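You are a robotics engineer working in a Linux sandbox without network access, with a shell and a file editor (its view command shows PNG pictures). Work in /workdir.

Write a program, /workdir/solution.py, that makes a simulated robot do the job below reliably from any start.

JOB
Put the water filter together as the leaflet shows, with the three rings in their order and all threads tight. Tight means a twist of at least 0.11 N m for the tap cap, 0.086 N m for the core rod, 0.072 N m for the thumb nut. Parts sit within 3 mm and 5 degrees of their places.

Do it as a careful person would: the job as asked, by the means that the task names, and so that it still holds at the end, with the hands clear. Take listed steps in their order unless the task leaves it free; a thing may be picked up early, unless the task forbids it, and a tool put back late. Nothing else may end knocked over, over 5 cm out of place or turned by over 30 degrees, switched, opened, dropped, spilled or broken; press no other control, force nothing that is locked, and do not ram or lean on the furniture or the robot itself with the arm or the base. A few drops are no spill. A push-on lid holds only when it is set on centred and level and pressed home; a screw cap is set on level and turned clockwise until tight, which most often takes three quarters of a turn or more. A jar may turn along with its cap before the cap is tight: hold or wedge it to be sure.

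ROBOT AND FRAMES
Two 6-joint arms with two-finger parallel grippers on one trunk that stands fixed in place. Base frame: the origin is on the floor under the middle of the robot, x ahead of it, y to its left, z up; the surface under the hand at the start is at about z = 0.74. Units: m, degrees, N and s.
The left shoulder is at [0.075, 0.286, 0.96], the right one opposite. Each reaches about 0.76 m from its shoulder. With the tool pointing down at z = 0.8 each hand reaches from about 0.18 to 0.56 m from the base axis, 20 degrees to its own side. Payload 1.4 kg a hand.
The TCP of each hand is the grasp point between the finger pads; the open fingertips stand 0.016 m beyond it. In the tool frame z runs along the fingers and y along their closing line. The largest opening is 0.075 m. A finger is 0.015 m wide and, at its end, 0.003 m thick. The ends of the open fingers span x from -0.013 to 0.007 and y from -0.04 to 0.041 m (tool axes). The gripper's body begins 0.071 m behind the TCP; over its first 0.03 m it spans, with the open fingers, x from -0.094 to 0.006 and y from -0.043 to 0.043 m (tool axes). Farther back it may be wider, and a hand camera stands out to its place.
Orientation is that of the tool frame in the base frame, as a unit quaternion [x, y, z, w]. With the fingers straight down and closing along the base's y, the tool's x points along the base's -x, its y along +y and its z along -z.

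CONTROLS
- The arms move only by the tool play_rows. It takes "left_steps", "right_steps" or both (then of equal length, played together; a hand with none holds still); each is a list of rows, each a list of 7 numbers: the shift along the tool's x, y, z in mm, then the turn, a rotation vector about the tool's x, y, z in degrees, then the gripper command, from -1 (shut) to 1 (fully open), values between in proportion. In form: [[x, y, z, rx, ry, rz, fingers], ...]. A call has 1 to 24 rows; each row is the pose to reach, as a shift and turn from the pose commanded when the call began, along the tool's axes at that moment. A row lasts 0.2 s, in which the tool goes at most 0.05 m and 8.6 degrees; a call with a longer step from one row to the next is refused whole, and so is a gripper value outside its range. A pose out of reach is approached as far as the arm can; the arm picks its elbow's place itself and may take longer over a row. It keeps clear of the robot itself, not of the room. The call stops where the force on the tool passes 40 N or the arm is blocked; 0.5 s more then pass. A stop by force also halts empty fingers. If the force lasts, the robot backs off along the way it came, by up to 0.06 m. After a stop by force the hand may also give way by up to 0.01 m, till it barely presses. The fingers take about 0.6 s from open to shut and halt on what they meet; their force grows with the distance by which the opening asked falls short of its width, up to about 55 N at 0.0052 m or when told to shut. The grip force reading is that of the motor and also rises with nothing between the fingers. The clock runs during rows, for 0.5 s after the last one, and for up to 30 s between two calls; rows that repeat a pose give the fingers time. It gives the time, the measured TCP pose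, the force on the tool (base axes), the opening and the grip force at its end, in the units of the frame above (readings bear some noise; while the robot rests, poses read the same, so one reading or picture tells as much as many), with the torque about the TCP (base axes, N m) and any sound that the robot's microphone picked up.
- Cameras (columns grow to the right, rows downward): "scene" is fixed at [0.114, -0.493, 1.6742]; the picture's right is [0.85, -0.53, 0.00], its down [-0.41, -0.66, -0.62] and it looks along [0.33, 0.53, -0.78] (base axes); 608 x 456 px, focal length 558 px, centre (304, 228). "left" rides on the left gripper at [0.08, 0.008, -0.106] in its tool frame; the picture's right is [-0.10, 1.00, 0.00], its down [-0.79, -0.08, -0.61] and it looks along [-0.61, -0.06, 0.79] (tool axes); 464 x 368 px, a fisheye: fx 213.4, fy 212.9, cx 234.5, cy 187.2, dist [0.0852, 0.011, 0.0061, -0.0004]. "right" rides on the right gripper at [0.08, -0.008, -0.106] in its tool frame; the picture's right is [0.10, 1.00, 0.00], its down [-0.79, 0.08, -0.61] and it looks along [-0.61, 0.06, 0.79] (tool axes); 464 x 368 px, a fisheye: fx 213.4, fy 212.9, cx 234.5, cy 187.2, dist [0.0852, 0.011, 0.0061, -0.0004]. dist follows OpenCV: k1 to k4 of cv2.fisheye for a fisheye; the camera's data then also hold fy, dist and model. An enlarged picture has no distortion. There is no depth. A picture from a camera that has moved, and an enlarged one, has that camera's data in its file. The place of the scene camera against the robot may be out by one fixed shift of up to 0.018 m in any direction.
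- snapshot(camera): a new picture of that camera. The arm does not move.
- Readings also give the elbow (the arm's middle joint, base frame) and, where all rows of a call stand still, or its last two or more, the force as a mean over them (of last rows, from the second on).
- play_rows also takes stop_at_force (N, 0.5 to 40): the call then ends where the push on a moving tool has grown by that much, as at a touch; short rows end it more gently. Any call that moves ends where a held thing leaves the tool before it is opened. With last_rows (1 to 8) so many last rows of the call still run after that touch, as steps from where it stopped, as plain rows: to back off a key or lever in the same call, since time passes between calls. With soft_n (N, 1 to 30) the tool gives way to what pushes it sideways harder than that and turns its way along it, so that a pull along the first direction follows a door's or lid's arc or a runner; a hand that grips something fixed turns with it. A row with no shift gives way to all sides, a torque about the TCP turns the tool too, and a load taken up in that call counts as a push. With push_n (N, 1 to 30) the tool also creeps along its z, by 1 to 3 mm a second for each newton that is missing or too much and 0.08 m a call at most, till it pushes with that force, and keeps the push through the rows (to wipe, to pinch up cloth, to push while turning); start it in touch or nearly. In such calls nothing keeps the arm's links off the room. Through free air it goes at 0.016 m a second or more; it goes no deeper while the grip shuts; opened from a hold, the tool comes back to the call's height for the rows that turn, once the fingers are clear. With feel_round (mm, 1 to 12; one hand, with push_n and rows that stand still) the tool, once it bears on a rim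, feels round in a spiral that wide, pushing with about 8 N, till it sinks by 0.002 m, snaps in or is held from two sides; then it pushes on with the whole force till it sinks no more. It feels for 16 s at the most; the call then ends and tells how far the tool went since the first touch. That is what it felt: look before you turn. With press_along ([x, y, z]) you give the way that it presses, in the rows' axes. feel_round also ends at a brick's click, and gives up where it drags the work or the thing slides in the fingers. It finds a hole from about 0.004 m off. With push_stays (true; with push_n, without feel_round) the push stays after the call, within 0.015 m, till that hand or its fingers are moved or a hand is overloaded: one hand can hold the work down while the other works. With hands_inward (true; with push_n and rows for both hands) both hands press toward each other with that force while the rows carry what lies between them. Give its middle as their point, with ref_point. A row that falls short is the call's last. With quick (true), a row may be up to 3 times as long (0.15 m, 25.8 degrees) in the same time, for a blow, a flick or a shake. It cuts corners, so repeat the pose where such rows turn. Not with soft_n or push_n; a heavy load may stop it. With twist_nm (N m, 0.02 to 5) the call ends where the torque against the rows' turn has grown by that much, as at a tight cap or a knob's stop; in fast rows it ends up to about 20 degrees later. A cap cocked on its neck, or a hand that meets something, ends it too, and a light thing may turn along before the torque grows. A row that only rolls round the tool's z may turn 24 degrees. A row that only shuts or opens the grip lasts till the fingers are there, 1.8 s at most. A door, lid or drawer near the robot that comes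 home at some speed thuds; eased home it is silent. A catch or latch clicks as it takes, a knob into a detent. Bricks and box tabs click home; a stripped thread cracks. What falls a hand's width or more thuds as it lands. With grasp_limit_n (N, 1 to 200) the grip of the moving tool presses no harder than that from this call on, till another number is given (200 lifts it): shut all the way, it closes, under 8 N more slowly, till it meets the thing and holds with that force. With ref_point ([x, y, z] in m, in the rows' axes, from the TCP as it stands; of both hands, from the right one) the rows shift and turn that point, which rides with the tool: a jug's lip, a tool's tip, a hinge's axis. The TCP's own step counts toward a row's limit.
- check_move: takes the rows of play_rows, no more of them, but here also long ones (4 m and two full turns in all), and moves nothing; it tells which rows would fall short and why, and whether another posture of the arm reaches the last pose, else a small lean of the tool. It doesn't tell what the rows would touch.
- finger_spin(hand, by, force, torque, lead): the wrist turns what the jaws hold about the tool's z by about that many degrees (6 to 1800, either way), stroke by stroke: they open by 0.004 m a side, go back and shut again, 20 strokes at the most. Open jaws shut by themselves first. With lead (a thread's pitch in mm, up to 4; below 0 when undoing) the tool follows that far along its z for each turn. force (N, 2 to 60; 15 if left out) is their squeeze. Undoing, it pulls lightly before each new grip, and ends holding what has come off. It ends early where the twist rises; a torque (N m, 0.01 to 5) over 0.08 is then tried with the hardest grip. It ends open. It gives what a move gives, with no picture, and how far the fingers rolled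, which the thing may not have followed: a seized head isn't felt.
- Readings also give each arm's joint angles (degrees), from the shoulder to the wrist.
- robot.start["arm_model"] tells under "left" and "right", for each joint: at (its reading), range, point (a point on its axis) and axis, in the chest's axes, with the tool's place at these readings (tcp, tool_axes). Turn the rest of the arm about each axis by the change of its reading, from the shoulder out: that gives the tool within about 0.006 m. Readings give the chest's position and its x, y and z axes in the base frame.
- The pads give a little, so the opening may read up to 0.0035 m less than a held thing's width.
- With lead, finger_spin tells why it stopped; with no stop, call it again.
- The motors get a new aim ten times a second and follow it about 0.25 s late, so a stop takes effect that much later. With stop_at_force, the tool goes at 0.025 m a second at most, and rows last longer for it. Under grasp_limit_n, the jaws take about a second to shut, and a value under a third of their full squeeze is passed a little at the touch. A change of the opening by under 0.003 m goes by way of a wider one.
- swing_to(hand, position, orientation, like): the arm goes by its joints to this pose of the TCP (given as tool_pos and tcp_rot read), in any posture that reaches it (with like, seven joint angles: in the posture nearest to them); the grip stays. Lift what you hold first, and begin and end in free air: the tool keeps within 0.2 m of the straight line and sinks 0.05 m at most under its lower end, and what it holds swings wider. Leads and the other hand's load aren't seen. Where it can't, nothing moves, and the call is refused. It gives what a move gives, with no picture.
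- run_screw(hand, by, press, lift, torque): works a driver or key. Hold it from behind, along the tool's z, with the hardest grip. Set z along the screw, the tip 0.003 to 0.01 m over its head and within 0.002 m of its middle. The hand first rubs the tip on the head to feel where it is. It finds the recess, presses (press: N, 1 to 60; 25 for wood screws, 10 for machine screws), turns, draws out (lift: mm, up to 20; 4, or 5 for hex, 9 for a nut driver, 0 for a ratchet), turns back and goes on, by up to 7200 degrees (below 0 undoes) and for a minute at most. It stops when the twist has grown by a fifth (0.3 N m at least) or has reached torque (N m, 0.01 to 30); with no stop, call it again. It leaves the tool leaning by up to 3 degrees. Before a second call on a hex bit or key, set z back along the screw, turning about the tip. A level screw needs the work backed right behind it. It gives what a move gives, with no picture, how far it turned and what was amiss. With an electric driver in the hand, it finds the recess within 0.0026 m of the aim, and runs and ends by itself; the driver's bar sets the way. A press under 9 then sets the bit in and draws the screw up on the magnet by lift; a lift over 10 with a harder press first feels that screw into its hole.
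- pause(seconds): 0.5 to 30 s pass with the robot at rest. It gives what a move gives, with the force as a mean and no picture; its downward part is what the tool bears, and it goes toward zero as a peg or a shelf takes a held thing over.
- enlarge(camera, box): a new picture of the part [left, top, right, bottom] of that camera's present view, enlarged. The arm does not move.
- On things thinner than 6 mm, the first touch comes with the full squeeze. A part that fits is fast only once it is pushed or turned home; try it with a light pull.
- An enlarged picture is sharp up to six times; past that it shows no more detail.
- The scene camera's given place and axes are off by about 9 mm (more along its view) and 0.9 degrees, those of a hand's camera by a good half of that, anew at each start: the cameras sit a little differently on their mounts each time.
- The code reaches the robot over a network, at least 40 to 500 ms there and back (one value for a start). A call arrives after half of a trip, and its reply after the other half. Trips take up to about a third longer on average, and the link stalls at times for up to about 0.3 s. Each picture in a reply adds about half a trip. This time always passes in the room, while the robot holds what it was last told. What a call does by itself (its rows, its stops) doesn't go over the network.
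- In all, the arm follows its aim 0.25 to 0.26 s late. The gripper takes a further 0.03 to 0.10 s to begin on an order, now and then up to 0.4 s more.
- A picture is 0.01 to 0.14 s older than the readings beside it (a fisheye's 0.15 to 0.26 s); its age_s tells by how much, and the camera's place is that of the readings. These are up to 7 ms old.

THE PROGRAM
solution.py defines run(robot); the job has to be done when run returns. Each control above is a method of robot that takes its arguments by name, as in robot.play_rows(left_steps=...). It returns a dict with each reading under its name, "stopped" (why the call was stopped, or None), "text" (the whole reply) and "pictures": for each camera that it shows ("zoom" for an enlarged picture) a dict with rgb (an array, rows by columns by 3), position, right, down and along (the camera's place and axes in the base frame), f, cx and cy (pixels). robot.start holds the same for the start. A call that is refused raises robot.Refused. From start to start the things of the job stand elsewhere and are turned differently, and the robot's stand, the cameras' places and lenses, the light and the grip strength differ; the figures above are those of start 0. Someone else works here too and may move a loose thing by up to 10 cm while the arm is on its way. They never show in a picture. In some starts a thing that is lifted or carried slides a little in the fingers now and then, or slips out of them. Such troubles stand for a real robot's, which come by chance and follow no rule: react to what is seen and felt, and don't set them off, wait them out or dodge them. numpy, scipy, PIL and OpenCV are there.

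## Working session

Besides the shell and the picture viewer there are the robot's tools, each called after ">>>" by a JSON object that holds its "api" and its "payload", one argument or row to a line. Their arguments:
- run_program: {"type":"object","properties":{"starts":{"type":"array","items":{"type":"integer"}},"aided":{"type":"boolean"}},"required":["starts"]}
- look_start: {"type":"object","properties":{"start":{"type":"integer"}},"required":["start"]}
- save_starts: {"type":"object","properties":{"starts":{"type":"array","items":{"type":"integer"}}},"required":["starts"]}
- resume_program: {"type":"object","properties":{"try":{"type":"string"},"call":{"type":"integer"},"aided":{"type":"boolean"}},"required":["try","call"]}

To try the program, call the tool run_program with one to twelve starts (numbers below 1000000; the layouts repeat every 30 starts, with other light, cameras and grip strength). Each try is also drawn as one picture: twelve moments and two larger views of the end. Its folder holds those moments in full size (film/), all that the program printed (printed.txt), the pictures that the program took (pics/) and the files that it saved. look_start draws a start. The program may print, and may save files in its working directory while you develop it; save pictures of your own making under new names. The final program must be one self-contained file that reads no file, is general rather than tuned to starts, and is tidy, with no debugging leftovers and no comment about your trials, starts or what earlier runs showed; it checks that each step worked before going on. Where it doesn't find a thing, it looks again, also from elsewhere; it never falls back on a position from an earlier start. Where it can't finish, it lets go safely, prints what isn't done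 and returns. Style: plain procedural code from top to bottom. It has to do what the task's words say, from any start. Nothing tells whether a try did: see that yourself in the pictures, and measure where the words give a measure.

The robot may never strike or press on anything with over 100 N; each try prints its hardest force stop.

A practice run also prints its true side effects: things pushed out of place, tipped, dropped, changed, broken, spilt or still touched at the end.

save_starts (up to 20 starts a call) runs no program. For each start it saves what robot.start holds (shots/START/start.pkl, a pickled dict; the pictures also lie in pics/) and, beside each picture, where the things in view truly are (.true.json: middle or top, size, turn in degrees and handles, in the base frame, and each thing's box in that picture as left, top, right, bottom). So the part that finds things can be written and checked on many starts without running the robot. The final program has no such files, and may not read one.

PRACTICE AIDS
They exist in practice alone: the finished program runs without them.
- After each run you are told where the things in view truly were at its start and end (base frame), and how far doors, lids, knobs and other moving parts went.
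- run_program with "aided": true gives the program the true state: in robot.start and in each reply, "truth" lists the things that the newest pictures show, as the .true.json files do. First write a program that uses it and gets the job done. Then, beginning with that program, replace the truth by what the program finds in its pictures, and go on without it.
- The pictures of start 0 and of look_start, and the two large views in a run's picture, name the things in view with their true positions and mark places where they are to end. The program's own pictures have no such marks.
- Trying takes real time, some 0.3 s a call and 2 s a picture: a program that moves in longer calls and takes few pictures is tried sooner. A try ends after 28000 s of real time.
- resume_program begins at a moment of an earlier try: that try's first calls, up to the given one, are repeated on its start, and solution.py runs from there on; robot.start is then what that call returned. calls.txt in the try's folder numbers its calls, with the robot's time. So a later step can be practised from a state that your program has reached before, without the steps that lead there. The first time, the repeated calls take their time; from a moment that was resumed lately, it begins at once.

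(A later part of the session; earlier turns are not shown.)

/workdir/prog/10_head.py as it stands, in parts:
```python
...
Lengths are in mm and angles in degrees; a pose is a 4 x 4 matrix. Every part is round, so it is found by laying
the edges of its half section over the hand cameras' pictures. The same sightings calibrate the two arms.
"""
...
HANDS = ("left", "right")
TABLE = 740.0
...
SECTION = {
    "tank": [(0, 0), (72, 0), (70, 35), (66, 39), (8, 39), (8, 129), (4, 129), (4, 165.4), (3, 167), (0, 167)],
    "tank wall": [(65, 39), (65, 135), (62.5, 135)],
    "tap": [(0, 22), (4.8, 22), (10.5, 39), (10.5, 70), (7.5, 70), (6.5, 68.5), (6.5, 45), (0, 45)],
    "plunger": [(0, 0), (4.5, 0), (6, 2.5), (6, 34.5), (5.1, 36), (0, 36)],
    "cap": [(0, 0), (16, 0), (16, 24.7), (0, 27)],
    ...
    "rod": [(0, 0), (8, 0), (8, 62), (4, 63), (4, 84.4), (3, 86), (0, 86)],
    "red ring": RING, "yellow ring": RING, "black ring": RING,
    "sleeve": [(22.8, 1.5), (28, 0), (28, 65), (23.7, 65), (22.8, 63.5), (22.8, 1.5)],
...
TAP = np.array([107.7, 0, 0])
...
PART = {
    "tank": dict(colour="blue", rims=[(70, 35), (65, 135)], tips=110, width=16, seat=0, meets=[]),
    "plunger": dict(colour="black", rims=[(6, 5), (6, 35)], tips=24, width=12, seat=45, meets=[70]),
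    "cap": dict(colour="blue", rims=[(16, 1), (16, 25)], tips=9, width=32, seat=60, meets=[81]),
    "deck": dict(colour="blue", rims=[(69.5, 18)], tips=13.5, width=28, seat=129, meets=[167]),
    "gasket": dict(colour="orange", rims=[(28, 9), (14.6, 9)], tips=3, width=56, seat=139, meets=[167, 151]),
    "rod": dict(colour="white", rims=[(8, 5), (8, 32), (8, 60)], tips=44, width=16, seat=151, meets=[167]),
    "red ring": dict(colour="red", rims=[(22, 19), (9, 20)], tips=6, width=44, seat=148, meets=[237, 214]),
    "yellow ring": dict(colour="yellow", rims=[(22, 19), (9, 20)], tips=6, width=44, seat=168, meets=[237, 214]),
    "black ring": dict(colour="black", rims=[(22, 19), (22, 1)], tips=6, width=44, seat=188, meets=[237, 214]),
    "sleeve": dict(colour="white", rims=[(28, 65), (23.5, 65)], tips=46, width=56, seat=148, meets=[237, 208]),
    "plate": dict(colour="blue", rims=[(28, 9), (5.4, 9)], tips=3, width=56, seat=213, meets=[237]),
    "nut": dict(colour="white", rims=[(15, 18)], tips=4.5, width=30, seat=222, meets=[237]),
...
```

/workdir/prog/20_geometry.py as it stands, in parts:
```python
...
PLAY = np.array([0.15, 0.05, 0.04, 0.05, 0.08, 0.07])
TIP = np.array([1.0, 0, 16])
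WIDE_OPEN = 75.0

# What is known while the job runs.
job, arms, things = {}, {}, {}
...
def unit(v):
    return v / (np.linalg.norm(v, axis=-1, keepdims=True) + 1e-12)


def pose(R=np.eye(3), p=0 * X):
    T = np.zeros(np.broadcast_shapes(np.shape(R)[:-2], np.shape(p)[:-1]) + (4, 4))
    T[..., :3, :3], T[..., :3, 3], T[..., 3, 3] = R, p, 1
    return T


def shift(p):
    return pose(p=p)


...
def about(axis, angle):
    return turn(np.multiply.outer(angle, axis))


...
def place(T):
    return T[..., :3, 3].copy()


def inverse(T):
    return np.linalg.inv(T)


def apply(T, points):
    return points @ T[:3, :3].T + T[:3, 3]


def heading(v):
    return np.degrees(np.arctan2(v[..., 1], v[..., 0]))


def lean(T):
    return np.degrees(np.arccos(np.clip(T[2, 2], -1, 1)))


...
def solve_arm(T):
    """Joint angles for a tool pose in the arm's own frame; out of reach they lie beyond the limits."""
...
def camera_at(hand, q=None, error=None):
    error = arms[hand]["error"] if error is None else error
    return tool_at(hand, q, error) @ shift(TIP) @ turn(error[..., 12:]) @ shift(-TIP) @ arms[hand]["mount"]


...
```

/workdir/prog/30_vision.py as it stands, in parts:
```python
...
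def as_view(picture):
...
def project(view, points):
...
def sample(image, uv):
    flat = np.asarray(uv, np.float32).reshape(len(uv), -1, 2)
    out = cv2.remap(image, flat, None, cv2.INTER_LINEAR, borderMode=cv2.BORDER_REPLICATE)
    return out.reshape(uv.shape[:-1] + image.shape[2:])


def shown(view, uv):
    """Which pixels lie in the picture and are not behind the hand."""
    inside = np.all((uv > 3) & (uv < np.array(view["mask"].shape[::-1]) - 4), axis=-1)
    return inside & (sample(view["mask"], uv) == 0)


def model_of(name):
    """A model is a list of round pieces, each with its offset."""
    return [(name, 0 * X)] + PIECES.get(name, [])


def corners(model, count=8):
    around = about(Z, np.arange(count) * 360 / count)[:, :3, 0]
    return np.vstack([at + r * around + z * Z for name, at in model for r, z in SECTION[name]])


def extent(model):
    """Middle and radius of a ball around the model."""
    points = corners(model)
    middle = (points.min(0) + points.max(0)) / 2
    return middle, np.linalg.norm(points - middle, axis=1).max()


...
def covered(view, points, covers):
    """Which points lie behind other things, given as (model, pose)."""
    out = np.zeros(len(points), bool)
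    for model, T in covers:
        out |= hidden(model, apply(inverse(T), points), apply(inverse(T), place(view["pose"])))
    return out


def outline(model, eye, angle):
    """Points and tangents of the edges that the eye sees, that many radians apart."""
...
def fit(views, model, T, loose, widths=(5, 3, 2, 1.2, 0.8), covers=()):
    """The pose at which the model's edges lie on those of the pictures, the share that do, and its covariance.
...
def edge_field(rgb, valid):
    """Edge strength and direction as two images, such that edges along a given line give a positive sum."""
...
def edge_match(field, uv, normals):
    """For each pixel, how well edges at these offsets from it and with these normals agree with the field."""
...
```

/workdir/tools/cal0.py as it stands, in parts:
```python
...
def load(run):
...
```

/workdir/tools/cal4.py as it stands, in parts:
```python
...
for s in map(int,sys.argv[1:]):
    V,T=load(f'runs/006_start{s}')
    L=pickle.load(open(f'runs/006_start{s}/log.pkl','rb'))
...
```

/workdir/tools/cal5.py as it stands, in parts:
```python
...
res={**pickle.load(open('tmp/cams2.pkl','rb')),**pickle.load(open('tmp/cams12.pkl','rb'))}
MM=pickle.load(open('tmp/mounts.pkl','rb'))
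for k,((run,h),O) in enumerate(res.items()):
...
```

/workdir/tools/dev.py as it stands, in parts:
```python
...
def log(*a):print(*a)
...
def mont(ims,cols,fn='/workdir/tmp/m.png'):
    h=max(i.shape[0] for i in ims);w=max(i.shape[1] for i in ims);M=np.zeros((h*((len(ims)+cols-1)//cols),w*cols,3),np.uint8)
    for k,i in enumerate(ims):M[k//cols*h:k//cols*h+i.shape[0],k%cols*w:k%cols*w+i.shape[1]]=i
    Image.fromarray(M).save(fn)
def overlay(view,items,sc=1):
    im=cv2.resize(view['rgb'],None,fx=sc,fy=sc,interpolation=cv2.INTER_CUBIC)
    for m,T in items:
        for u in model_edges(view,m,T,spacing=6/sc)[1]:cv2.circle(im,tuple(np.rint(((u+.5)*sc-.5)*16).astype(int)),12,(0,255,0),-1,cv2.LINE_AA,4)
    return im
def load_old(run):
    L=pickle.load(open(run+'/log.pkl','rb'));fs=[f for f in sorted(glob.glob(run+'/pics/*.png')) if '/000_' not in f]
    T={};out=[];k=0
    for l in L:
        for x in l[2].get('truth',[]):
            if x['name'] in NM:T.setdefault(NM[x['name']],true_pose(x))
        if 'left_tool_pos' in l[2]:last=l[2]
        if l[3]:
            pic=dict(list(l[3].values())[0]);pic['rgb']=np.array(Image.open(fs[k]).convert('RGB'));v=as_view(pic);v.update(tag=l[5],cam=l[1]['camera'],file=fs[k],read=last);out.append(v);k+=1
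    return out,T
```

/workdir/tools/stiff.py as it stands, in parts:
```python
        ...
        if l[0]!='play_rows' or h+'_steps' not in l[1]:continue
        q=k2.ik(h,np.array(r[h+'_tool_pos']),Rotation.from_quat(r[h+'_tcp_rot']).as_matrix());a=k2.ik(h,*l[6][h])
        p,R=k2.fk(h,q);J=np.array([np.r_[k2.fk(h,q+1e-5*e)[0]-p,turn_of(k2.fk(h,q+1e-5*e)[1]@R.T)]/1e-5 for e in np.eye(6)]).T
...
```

```bash
cd /workdir && python - <<'EOF'
s=open('prog/10_head.py').read()
s=s.replace("[(28, 9), (14.6, 9)]","[(28, 9)]").replace("[(22, 19), (9, 20)]","[(22, 19)]").replace("[(22, 19), (22, 1)]","[(22, 19)]").replace("[(28, 65), (23.5, 65)]","[(28, 65)]").replace("[(28, 9), (5.4, 9)]","[(28, 9)]")
s+='''
# Ranges of hue, saturation and value.
COLOUR = {
    "blue": [(203, 232), (0.33, 1), (0.1, 1)], "red": [(-5, 12), (0.42, 1), (0.2, 1)],
    "orange": [(11, 21), (0.55, 1), (0.25, 1)], "yellow": [(39, 58), (0.48, 1), (0.25, 1)],
    "black": [(0, 360), (0, 0.4), (0, 0.42)], "white": [(0, 360), (0, 0.2), (0.45, 1)],
    None: [(0, 360), (0, 1), (0, 1)],
}
'''
open('prog/10_head.py','w').write(s)
s=open('prog/30_vision.py').read()
s=s.replace("    points = corners(model)\n    middle","    points = model[0] if isinstance(model, np.ndarray) else corners(model)\n    middle")
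s=s.replace('"""A model is a list of round pieces, each with its offset."""','"""A model is a list of round pieces with their offsets, or else an array of edge points and their tangents."""')
open('prog/30_vision.py','w').write(s)
s=open('prog/20_geometry.py').read()
s=s.replace('''TIP = np.array([1.0, 0, 16])
WIDE_OPEN = 75.0
''','''
# The middle of the fingers' ends, and a finger's outline from its front root round the tip to its back (tool frame).
TIP = np.array([1.0, 0, 16])
FINGER = np.array([[13, 22, -60], [9, 6.3, -16.7], [6.9, 1.7, 13.6], [4.7, 0, 16], [-8.5, 0, 14.8], [-45, 0.9, -33]])
WIDE_OPEN = 75.0

# The stretch of table within the arms' reach, as its two corners.
FIELD = np.array([[150, -720], [800, 720]])
''')
open('prog/20_geometry.py','w').write(s)
EOF
cat > prog/40_find.py <<'EOF'


# ---------------------------------------------------------------- finding things

def likeness(rgb, ranges):
    hsv = cv2.cvtColor(rgb.astype(np.float32) / 255, cv2.COLOR_RGB2HSV)
    out = 1
    for k, ((low, high), soft) in enumerate(zip(ranges, (5, 0.1, 0.12))):
        off = np.abs((hsv[..., k] - (low + high) / 2 + 180) % 360 - 180) - (high - low) / 2
        out = out * np.clip(1 - off / soft, 0, 1)
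    return out


def colour_share(view, name, T, covers=()):
    """How much of the part's visible surface has its colour, and how many square pixels of it are in view."""
    s, around = np.array(SECTION[name], float), about(Z, np.arange(0, 360, 15))[:, :3, 0]
    points, areas = [], []
    for (r0, z0), (r1, z1) in zip(s, s[1:]):
        for r, z in np.linspace((r0, z0), (r1, z1), 7)[1::2]:
            points.append(r * around + z * Z)
            areas.append(((z1 - z0) * around - (r1 - r0) * Z) * r * np.radians(15) / 3)
    points, eye = np.vstack(points), apply(inverse(T), place(view["pose"]))
    size = (np.vstack(areas) * unit(eye - points)).sum(1) * view["f"][0] ** 2 / ((eye - points) ** 2).sum(1)
    uv = project(view, apply(T, points))
    size = np.maximum(size, 0) * shown(view, uv) * ~covered(view, apply(T, points), [(model_of(name), T), *covers])
    like = likeness(sample(view["rgb"], uv[None]), COLOUR[PART[name]["colour"]])[0]
    return like @ size / (size.sum() + 1e-9), size.sum()


def table_grid(cell):
    x, y = np.meshgrid(*(np.arange(low, high, cell, np.float32) for low, high in FIELD.T))
    return np.dstack([x, y, 0 * x + TABLE + 2])


def spots(views, name, count):
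    """The places on the table where the part's rims and colour show best in all the pictures together."""
    rims = PART[name]["rims"]
    cell = max(2.0, rims[0][0] ** 0.5 / 2)
    grid, total, seen = table_grid(cell), 0, 0
    around = about(Z, np.arange(0, 360, 3))[:, :2, 0]
    for view in views:
        scores, valid = [], True
        for r, z in rims:
            uv = project(view, grid + z * Z)
            rgb, valid = sample(view["rgb"], uv), valid & shown(view, uv)
            tint = likeness(rgb, COLOUR[PART[name]["colour"]]) if z < 100 else 1
            away = np.hypot(*np.mgrid[-int(r / cell):int(r / cell) + 1, -int(r / cell):int(r / cell) + 1]) * cell
            band = ((away < r - 1) & (away > r - 7)).astype(np.float32)
            tint = cv2.filter2D((tint * valid).astype(np.float32), -1, band / band.sum())
            scores.append(np.maximum(edge_match(edge_field(rgb, valid), around * r / cell, around), 0) * tint)
        weight = valid * (400 / np.linalg.norm(grid - place(view["pose"]), axis=2)) ** 2
        total, seen = total + weight * np.prod(scores, 0) ** (1 / len(rims)), seen + weight
    score, found = total / (seen + 0.5), []
    for _ in range(count):
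        best = grid.reshape(-1, 3)[score.argmax()]
        found.append(shift(best))
        score[np.linalg.norm(grid - best, axis=2) < rims[0][0] + 10] = 0
    return found


def tap_way(views, T):
    """The tank's pose, turned so that its tap lies where the pictures show it."""
    angles, score = np.arange(0, 360, 2), 0
    points, tangents = outline([("tap", TAP)], TAP + 1000 * Z, 0.003)
    for view in views:
        poses = shift(place(T)) @ about(Z, angles)
        uv, ahead = (project(view, np.array([apply(P, p) for P in poses])) for p in (points, points + tangents))
        t = unit(ahead - uv)
        straight, slanted = (sample(f, uv) for f in edge_field(view["rgb"], view["mask"] == 0))
        edges = straight * (t[..., 1] ** 2 - t[..., 0] ** 2) - 2 * slanted * t[..., 0] * t[..., 1]
        pipe = project(view, np.array([apply(P, np.linspace(75 * X, TAP, 8) + 55 * Z) for P in poses]))
        white = likeness(sample(view["rgb"], pipe), COLOUR["white"]).mean(1)
        score = score + (edges * shown(view, uv)).mean(1) * white
    return shift(place(T)) @ about(Z, angles[np.argmax(score)])


def candidates(views, name, loose, count=4):
    """Poses at which the part may stand, the likeliest first, each with how well it fits."""
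    found = []
    for T in spots(views, name, count):
        T, score, _ = fit(views, model_of(name), tap_way(views, T) if name == "tank" else T, loose, (1.5, 1, 0.7))
        share, size = np.array([colour_share(view, name, T) for view in views]).T
        found.append((score * (share @ size) / (size.sum() + 5), T))
    return sorted(found, key=lambda c: -c[0])


def note_sighting(view, name, T, cov):
    """Keep a sighting of a part that stands on the table, for the calibration."""
    thing = things.setdefault(name, {"pose": T, "state": "loose"})
    if thing.get("mark") is None:
        thing["mark"] = len(job["marks"])
        job["marks"].append(np.r_[place(T)[:2], TABLE if name == "tank" else TABLE + 2])
        job["levels"].append((job["marks"][-1][2], 0.3 if name == "tank" else 2.0))
    sight = place(T) - place(view["pose"])
    cov = cov[:5, :5] + np.diag([2e-6 * sight @ sight] * 3 + [0.2] * 2)
    cov[:3, :3] += 5e-5 * np.outer(sight, sight)
    job["sightings"].append({"hand": view["hand"], "q": view["q"], "mark": thing["mark"],
                             "seen": inverse(view["pose"]) @ T, "weight": inverse(np.linalg.cholesky(cov))})


def calibrate(scales=(4, 3)):
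    """Find the arms' errors and the parts' places that agree best with all sightings; stray ones count little."""
    usual = np.r_[0, 0, 0, 0, -1, np.zeros(10)]
    spread = np.r_[12, 6, 5, 0.4, 0.6, 0.2, 0.5, 0.8, 0.8, 2, 2, 3, 0.4, 0.4, 0.3]
    levels = np.array(job["levels"])
    x = np.r_[arms["left"]["error"], arms["right"]["error"], np.ravel(job["marks"])]
    known = np.r_[spread, spread, np.c_[np.full((len(levels), 2), 300), levels[:, 1]].ravel()] ** -2.0
    prior = np.r_[usual, usual, np.c_[np.array(job["marks"])[:, :2], levels[:, 0]].ravel()]
    for scale in scales:
        H, b = np.diag(known), known * (prior - x)
        for first, hand in zip((0, 15), HANDS):
            own = [s for s in job["sightings"] if s["hand"] == hand]
            if not own:
                continue
            q, mark, seen, weight = (np.array([s[key] for s in own]) for key in ("q", "mark", "seen", "weight"))
            T = camera_at(hand, q, (x[first:first + 15] + 1e-3 * np.eye(16, 15))[:, None]) @ seen
            columns = 30 + 3 * mark[:, None] + np.arange(3)
            miss = np.einsum("nij,knj->nik", weight, np.dstack([place(T) - x[columns], turn_to_upright(T)]))
            J = np.zeros((len(own), 5, len(x)))
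            J[..., first:first + 15] = 1e3 * (miss[..., :15] - miss[..., 15:])
            np.put_along_axis(J, columns[:, None].repeat(5, 1), -weight[..., :3], 2)
            trust = (1 + (miss[..., 15] ** 2).sum(1) / scale ** 2)[:, None] ** -0.5
            J = (J * trust[..., None]).reshape(-1, len(x))
            H, b = H + J.T @ J, b - J.T @ (miss[..., 15] * trust).ravel()
        x = x + np.linalg.solve(H, b)
    arms["left"]["error"], arms["right"]["error"], job["marks"] = x[:15], x[15:30], list(x[30:].reshape(-1, 3))
    for thing in things.values():
        if thing.get("mark") is not None:
            thing["pose"] = shift(job["marks"][thing["mark"]]) @ about(Z, heading(thing["pose"][:3, 0]))


def turn_to_upright(T):
    """How far the pose leans, as turns about x and y."""
    return np.degrees(np.cross(Z, T[..., :3, 2])[..., :2])


def forget_sightings():
    job.update(sightings=[], marks=[], levels=[])
    things.clear()


def others(*names):
    """Models and poses of all things but these and those in a hand."""
    return [(model_of(name), thing["pose"]) for name, thing in things.items()
            if name not in names and thing["state"] != "held"]


def note_all(views):
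    """Sight every loose part in each picture, and calibrate the arms by that."""
    for view in views:
        for name, thing in things.items():
            if thing["state"] == "loose" and lean(thing["pose"]) < 10:
                T, score, cov = fit([view], model_of(name), thing["pose"], (15, 5, 3), (2, 1.2, 0.7), others(name))
                share, size = colour_share(view, name, T, others(name))
                if score * share > 0.25 and size > 25:
                    note_sighting(view, name, T, cov)
    calibrate((10, 5, 3))
    for view in views:
        view["pose"] = camera_at(view["hand"], view["q"])


def assign(views, names):
    """Give each of these parts its best place in the pictures, and no place to two parts."""
    found = [(score, name, T) for name in names for score, T in candidates(views, name, (2, 0.3, 3))]
    for score, name, T in sorted(found, key=lambda c: -c[0]):
        taken = any(np.linalg.norm((place(T) - place(thing["pose"]))[:2]) < radius(name) + radius(other) - 5
                    for other, thing in things.items() if thing["state"] != "held")
        log("   candidate", name, round(score, 2), place(T), "taken" * taken, "had" * (name in things)) if score > 0.2 and not taken else 0  #DEV
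        if name not in things and score > 0.2 and not taken:
            things[name] = {"pose": shift(place(T)) @ about(Z, heading(T[:3, 0])), "state": "loose"}


def radius(name):
    return max(r for r, _ in SECTION[name])


def map_table(views):
    """Calibrate the arms roughly by the most striking parts, then find all parts and calibrate by them."""
    forget_sightings()
    for name in ("deck", "gasket", "red ring", "yellow ring", "black ring", "plate", "cap", "sleeve", "lid", "tank"):
        found = [(view, *candidates([view], name, (15, 3, 3), 3)[0]) for view in views]
        found = [(view, T) for view, score, T in found if score > 0.3]
        for view, T in found:
            if sum(np.linalg.norm(place(T) - place(other)) < 70 for _, other in found) > len(found) / 2:
                note_sighting(view, name, *fit([view], model_of(name), T, (15, 5, 3), (0.7,))[::2])
    if len(things) < 4:
        raise RuntimeError("the parts are not in sight")
    calibrate((100, 50, 25, 12, 6, 4, 3))
    for view in views:
        view["pose"] = camera_at(view["hand"], view["q"])
    forget_sightings()
    assign(views, PART)
    note_all(views)


def map_ground(views):
    """For each cell of the table, how far it is from where bare table ends; below zero on a tray or the like."""
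    grid, votes, seen = table_grid(4), 0, 0
    for view in views:
        uv = project(view, grid)
        weight = shown(view, uv) & ~covered(view, grid.reshape(-1, 3), others()).reshape(uv.shape[:2])
        blocked = np.zeros_like(view["mask"])
        for model, T in others():
            fill_hull(blocked, project(view, apply(T, corners(model, 16))))
        weight = shown(view, uv) & (sample(cv2.dilate(blocked, np.ones((5, 5))), uv) == 0)
        weight = weight * (400 / np.linalg.norm(grid - place(view["pose"]), axis=2)) ** 2
        votes, seen = votes + weight * likeness(sample(view["rgb"], uv), COLOUR["wood"]), seen + weight
    votes, seen = (a + 1e-3 * cv2.GaussianBlur(a, (0, 0), 8) for a in (votes, seen))
    bare = cv2.medianBlur((votes > 0.5 * seen).astype(np.uint8), 5)
    job["ground"] = 4 * (cv2.distanceTransform(bare, cv2.DIST_L2, 5) - cv2.distanceTransform(1 - bare, cv2.DIST_L2, 5))


def ground(points):
    return sample(job["ground"], (points[..., :2] - FIELD[0]) / 4)


def fill_hull(image, uv):
    cv2.fillConvexPoly(image, cv2.convexHull(np.clip(uv, -3000, 3000).astype(np.int32)), 1)


def hand_mask(view, gap):
    """The pixels that the hand's own fingers and body cover."""
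    mask, own = np.zeros_like(view["mask"]), dict(view, pose=arms[view["hand"]]["mount"])
    root, knee, end, front, back, far = FINGER
    pads = [[knee, knee * [1, 0, 1], end, front, back, far], [root, root * [1, 0, 1], knee, knee * [1, 0, 1], far, [-94, 0, -62]]]
    solids = [(np.array(pad) + gap / 2 * Y) * [1, side, 1] for pad in pads for side in (-1, 1)]
    solids.append(np.array([[x, y, z] for x in (-94, 8) for y in (-48, 48) for z in (-62, -170)]))
    for solid in solids:
        fill_hull(mask, project(own, (solid[:, None] + solid).reshape(-1, 3) / 2))
    return cv2.dilate(mask, np.ones((3, 3)), iterations=int(view["f"][0] / 130) + 1)
EOF
python - <<'EOF'
s=open('/workdir/prog/40_find.py').read()
s=s.replace("        weight = shown(view, uv) & ~covered(view, grid.reshape(-1, 3), others()).reshape(uv.shape[:2])\n","")
open('/workdir/prog/40_find.py','w').write(s)
s=open('/workdir/prog/10_head.py').read()
s=s.replace('''    None: [(0, 360)''','''    "wood": [(20, 42), (0.24, 0.56), (0.2, 1)], None: [(0, 360)''')
open('/workdir/prog/10_head.py','w').write(s)
EOF
cat > tools/t_map.py <<'EOF'
from dev import *
MM=pickle.load(open('tmp/mounts.pkl','rb'));SS=(2,3,6,12,14,19);ims=[]
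for s in map(int,sys.argv[2:]):
    V,TT=load_old(f'runs/006_start{s}');views=[]
    for k,h in enumerate(HANDS):
        own=[v for v in V if v['tag']=='pose' and v['cam']==h];own=[own[i] for i in(0,2,4,6)]
        for v in own:
            r=v['read'];T=pose(Rotation.from_quat(r[h+'_tcp_rot']).as_matrix(),1000*np.array(r[h+'_tool_pos']))
            arms[h]=dict(base=shift([60,300-600*k,960]),error=np.r_[0,0,0,0,-1,np.zeros(10)],mount=shift(MM[SS.index(s)*2+k,:3])@inverse(T)@v['pose'])
            v.update(hand=h,q=solve_arm(inverse(arms[h]['base'])@T));v['pose']=camera_at(h,v['q']);v['mask']=hand_mask(v,75);views.append(v)
    t=time.time();L=[];log=lambda *a:L.append(a);map_table(views);map_ground(views);print(s,time.time()-t,len(job['sightings']),arms['left']['error'],arms['right']['error'],sep='\n ')
    for n in PART:
        if n not in things:print('MISSING',n);continue
        print(f'  {n:12s}',place(things[n]['pose'])-place(TT[n]),np.array([a[2] for a in L if a[1]==n]),heading(things[n]['pose'][:3,0])-heading(TT[n][:3,0]) if n=='tank' else '')
    g=job['ground'];ims.append(cv2.resize(np.dstack([(g>0)*150+np.clip(abs(g),0,100)]*3).astype(np.uint8),None,fx=1,fy=1))
    v=views[4];im=overlay(v,others());im[v['mask']>0,0]=120;ims.append(im)
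mont(ims,4,sys.argv[1])
EOF
python tools/t_map.py tmp/m.png 2 3
```

```text
   candidate plate 0.74 [409.31 445.62 742.  ]  
   candidate yellow ring 0.65 [ 460.99 -152.86  742.26]  
   candidate red ring 0.63 [372.6  -61.15 741.82]  
   candidate gasket 0.56 [ 544.36 -244.52  742.45]  
   candidate deck 0.55 [439.5  270.37 741.79]  
   candidate nut 0.51 [347.26  40.37 737.7 ]  
   candidate lid 0.5 [591.14 265.3  744.16]  
   candidate plunger 0.43 [360.76 140.3  739.  ]  
   candidate black ring 0.43 [ 619.33 -368.8   740.52]  
   candidate sleeve 0.36 [612.49 -61.66 742.72]  
   candidate nut 0.32 [739.24 212.47 742.97]  had
   candidate nut 0.29 [748.54 146.04 742.47]  had
   candidate yellow ring 0.24 [ 745.51 -452.54  740.95]  had
   candidate rod 0.23 [735.24 193.71 741.3 ]  
   candidate yellow ring 0.22 [ 766.95 -302.85  740.92]  had
   candidate deck 0.21 [523.89  65.65 752.43]  had
2
 14.902834177017212
 68
 [ 1.99 -1.84  6.3  -0.04 -0.55 -0.01 -0.09  0.4   1.37 -2.52  1.92  0.82 -0.07 -0.12 -0.05]
 [-1.96  1.83  6.7   0.14 -1.85  0.    0.    1.87  1.27 -3.69 -1.22 -4.79  0.18 -0.06  0.2 ]
MISSING tank
  plunger      [8.36 0.27 0.1 ] [] 
MISSING cap
  deck         [ 8.34 -0.13 -1.65] [] 
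  gasket       [11.93 -0.77 -0.86] [] 
  rod          [150.21 425.32  -3.62] [] 
  red ring     [10.34 -0.04 -1.3 ] [] 
  yellow ring  [11.11 -0.31 -1.12] [] 
  black ring   [12.14 -1.2  -0.1 ] [] 
  sleeve       [11.65  0.4  -1.34] [] 
  plate        [ 8.55  0.6  -1.34] [] 
  nut          [ 8.89 -0.06 -0.98] [] 
MISSING upper tank
  lid          [9.85 2.61 0.13] [] 
   candidate gasket 0.78 [ 333.52 -398.12  740.56]  
   candidate plate 0.74 [359.99 393.18 743.09]  
   candidate black ring 0.74 [ 343.08 -189.62  744.15]  
   candidate yellow ring 0.6 [305.28 -10.58 739.92]  
   candidate plunger 0.58 [ 450.09 -313.87  744.54]  
   candidate lid 0.57 [515.4  211.57 743.98]  
   candidate deck 0.53 [364.3  211.6  741.49]  
   candidate nut 0.52 [ 484.79 -169.93  743.98]  
   candidate sleeve 0.51 [ 640.26 -283.79  742.16]  
   candidate rod 0.5 [ 537.54 -290.78  744.07]  
   candidate red ring 0.44 [ 259.66 -267.82  740.65]  
   candidate nut 0.27 [667.76 193.91 743.62]  had
   candidate yellow ring 0.22 [ 717.59 -416.55  741.9 ]  had
   candidate yellow ring 0.22 [ 753.8  -383.1   740.86]  had
3
 14.917323112487793
 57
 [-3.59  1.12  3.51  0.08 -0.65  0.02  0.15  0.47  0.88 -2.2  -0.68 -3.79 -0.18  0.43 -0.21]
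 [ 3.6  -1.13  5.83  0.07 -0.74 -0.02 -0.15  1.17  0.86  0.05 -1.11 -4.72  0.14  0.06  0.17]
MISSING tank
  plunger      [ 1.39 -5.79  0.08] [] 
MISSING cap
  deck         [ 4.07 -5.12 -2.52] [] 
  gasket       [ 1.04 -4.82 -0.44] [] 
  rod          [ 1.64 -6.85 -0.97] [] 
  red ring     [ 1.08 -3.68 -0.08] [] 
  yellow ring  [ 1.81 -4.76 -0.59] [] 
  black ring   [ 1.61 -4.57 -0.85] [] 
  sleeve       [ 1.65 -7.31  0.8 ] [] 
  plate        [ 5.4  -4.46 -1.3 ] [] 
  nut          [ 2.59 -5.94 -1.17] [] 
MISSING upper tank
  lid          [ 4.79 -4.87 -0.45] [] /workdir/prog/40_find.py:52: RuntimeWarning: invalid value encountered in sqrt
  total, seen = total + weight * np.prod(scores, 0) ** (1 / len(rims)), seen + weight
```

View /workdir/tmp/m.png

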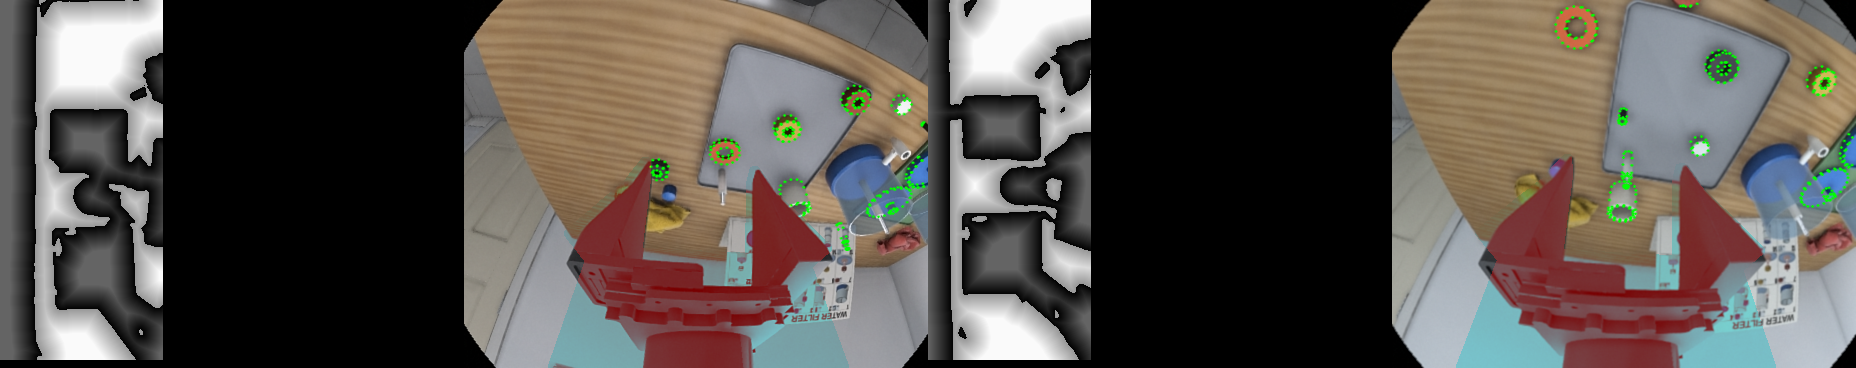

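```bash
cd /workdir && python - <<'EOF'
s=open('/workdir/prog/40_find.py').read()
s=s.replace("np.maximum(edge_match(edge_field(rgb, valid), around * r / cell, around), 0) * tint)","np.maximum(edge_match(edge_field(rgb, valid), around * r / cell, around) * tint, 0))")
s=s.replace("for z in (-62, -170)]))","for z in (-70, -170)]))")
open('/workdir/prog/40_find.py','w').write(s)
s=open('/workdir/tools/t_map.py').read()
s=s.replace("log=lambda *a:L.append(a)","import dev;dev.log=lambda *a:L.append(a)")
s=s.replace("print(f'  {n:12s}',place(things[n]['pose'])-place(TT[n]),np.array([a[2] for a in L if a[1]==n]),heading(things[n]['pose'][:3,0])-heading(TT[n][:3,0]) if n=='tank' else '')","print(f' {n}',np.round(place(things[n]['pose'])-place(TT[n])-off).astype(int),np.array([a[2] for a in L if a[1]==n]),round(heading(things[n]['pose'][:3,0])-heading(TT[n][:3,0]),1) if n=='tank' else '',end=';')")
s=s.replace("    for n in PART:\n","    off=np.median([place(things[n]['pose'])-place(TT[n]) for n in things],0)\n    for n in PART:\n").replace("print(s,time.time()-t,len(job['sightings']),arms['left']['error'],arms['right']['error'],sep='\\n ')","print('\\n',s,round(time.time()-t),len(job['sightings']))")
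open('/workdir/tools/t_map.py','w').write(s)
EOF
(python tools/t_map.py tmp/m.png 2 3 6 > tmp/a.txt & python tools/t_map.py tmp/m2.png 12 14 19 > tmp/b.txt; wait); cat tmp/a.txt tmp/b.txt
```

```text
 2 16 90
 tank [-1  1  0] [0.37] 0.5; plunger [-2  0  1] [0.44] ; cap [ 2 -2  2] [0.64] ; deck [-3  0 -1] [0.54] ; gasket [ 2 -1  0] [0.68] ; rod [157 401  -5] [0.23] ; red ring [ 0 -1  0] [0.63] ; yellow ring [ 1 -1  0] [0.66 0.27 0.24] ; black ring [ 3 -1  1] [0.55] ; sleeve [1 0 0] [0.38] ; plate [-3  1 -1] [0.74] ; nut [-2 -1  0] [0.52 0.34 0.32] ; upper tank [0 6 0] [0.39] ; lid [-1  3  1] [0.49] ;
 3 16 76
 tank [1 0 0] [0.36] 0.3; plunger [-1 -1  1] [0.59] ; cap [-1 -3  1] [0.43] ; deck [ 3  0 -2] [0.53] ; gasket [-1  0  0] [0.78] ; rod [ 0 -2  0] [0.51] ; red ring [-1  1  1] [0.43] ; yellow ring [0 0 0] [0.62 0.22 0.21] ; black ring [0 0 0] [0.74] ; sleeve [-1 -3  1] [0.52] ; plate [ 4  1 -1] [0.73] ; nut [ 1 -1  0] [0.52 0.27] ; upper tank [5 1 0] [0.41] ; lid [3 0 0] [0.57] ;
 6 16 74
 tank [0 0 0] [0.39] -0.7; plunger [-1  1  2] [0.51] ; cap [-1  1  1] [0.61] ; deck [-1  0 -2] [0.5] ; gasket [ 1 -1  0] [0.4] ; rod [ 0 -1  0] [0.44] ; red ring [ 2 -1 -1] [0.32] ; yellow ring [0 0 0] [0.63 0.37 0.28 0.22] ; black ring [0 0 1] [0.65] ; sleeve [0 0 0] [0.5] ; plate [ 1  2 -1] [0.8] ; nut [0 0 0] [0.51 0.3  0.29] ; upper tank [3 4 1] [0.48] ; lid [1 1 0] [0.58] ;
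 12 17 69
 tank [ 0 -1  0] [0.37] -0.2; plunger [0 0 2] [0.51] ; cap [ 0 -2  0] [0.74] ; deck [ 1  1 -2] [0.55] ; gasket [-1 -1 -1] [0.82] ;MISSING rod
 red ring [-1 -1 -1] [0.67] ; yellow ring [1 0 0] [0.65 0.28 0.26 0.26] ; black ring [-1  0  0] [0.7] ; sleeve [-2 -2  2] [0.49] ; plate [ 2  2 -2] [0.8] ; nut [ 0 -2  0] [0.44 0.25] ; upper tank [4 3 0] [0.45] ; lid [2 1 0] [0.6] ;
 14 16 76
 tank [-1  1  0] [0.36] -0.3; plunger [0 0 1] [0.5] ; cap [0 0 1] [0.64] ; deck [-1  0 -1] [0.52] ; gasket [ 0  0 -1] [0.62] ; rod [ 1 -1 -1] [0.44] ; red ring [-1  0  1] [0.58] ; yellow ring [ 1 -1  0] [0.62 0.26] ; black ring [ 0  0 -1] [0.6] ; sleeve [ 1 -1  2] [0.41] ; plate [ 0  1 -1] [0.79] ; nut [ 1 -1 -1] [0.42 0.27] ; upper tank [1 3 1] [0.45] ; lid [0 1 0] [0.52] ;
 19 16 71
 tank [0 0 0] [0.36] -0.0; plunger [-1  0  1] [0.54] ; cap [0 0 1] [0.57] ; deck [ 0  0 -2] [0.55] ; gasket [ 2 -3  0] [0.51] ;MISSING rod
 red ring [-1 -1  0] [0.65 0.21 0.21] ; yellow ring [-1  0  0] [0.66 0.31 0.25 0.23] ; black ring [-1  0  1] [0.67] ; sleeve [ 0 -1  0] [0.47] ; plate [ 1  1 -1] [0.76] ; nut [-1 -2  1] [0.56 0.21 0.21] ; upper tank [ 2  2 -1] [0.45] ; lid [1 1 0] [0.61] ;
```

```bash
cd /workdir && cat > tmp/t.py <<'EOF'
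import sys;sys.path.insert(0,'tools')
from dev import *
def ray(s,u):
    v=as_view(pickle.load(open(f'shots/{s}/start.pkl','rb'))['pictures']['scene']);return place(v['pose']),unit(v['pose'][:3,:3]@np.r_[(np.array(u)-v['c'])/v['f'],1])
def tri(*rs):
    A=sum(np.eye(3)-np.outer(d,d) for p,d in rs);return np.linalg.solve(A,sum((np.eye(3)-np.outer(d,d))@p for p,d in rs))
print(tri(ray(15,(857-608,1265-928)),ray(19,(1557-1216,1309-928)),ray(10,(395,1322-928)),ray(1,(537,646-464)),ray(4,(778-608,828-464))))
print(tri(ray(1,(184,871-464)),ray(4,(757-608,562-464))))
ims=[]
for s in(1,4,10,15,19,3):
    v=as_view(pickle.load(open(f'shots/{s}/start.pkl','rb'))['pictures']['scene']);im=v['rgb'].copy()
    for z,c in((880,(255,0,0)),(820,(0,255,0))):
        P=np.array([[150,-400,z],[150,400,z],[-60,400,z],[-60,-400,z]]);cv2.polylines(im,[project(v,P).astype(np.int32)],True,c)
    ims.append(im)
mont(ims,3)
EOF
python tmp/t.py
```

```text
[ 111.32 -464.67  882.27]
[166.64 415.45 863.94]
```

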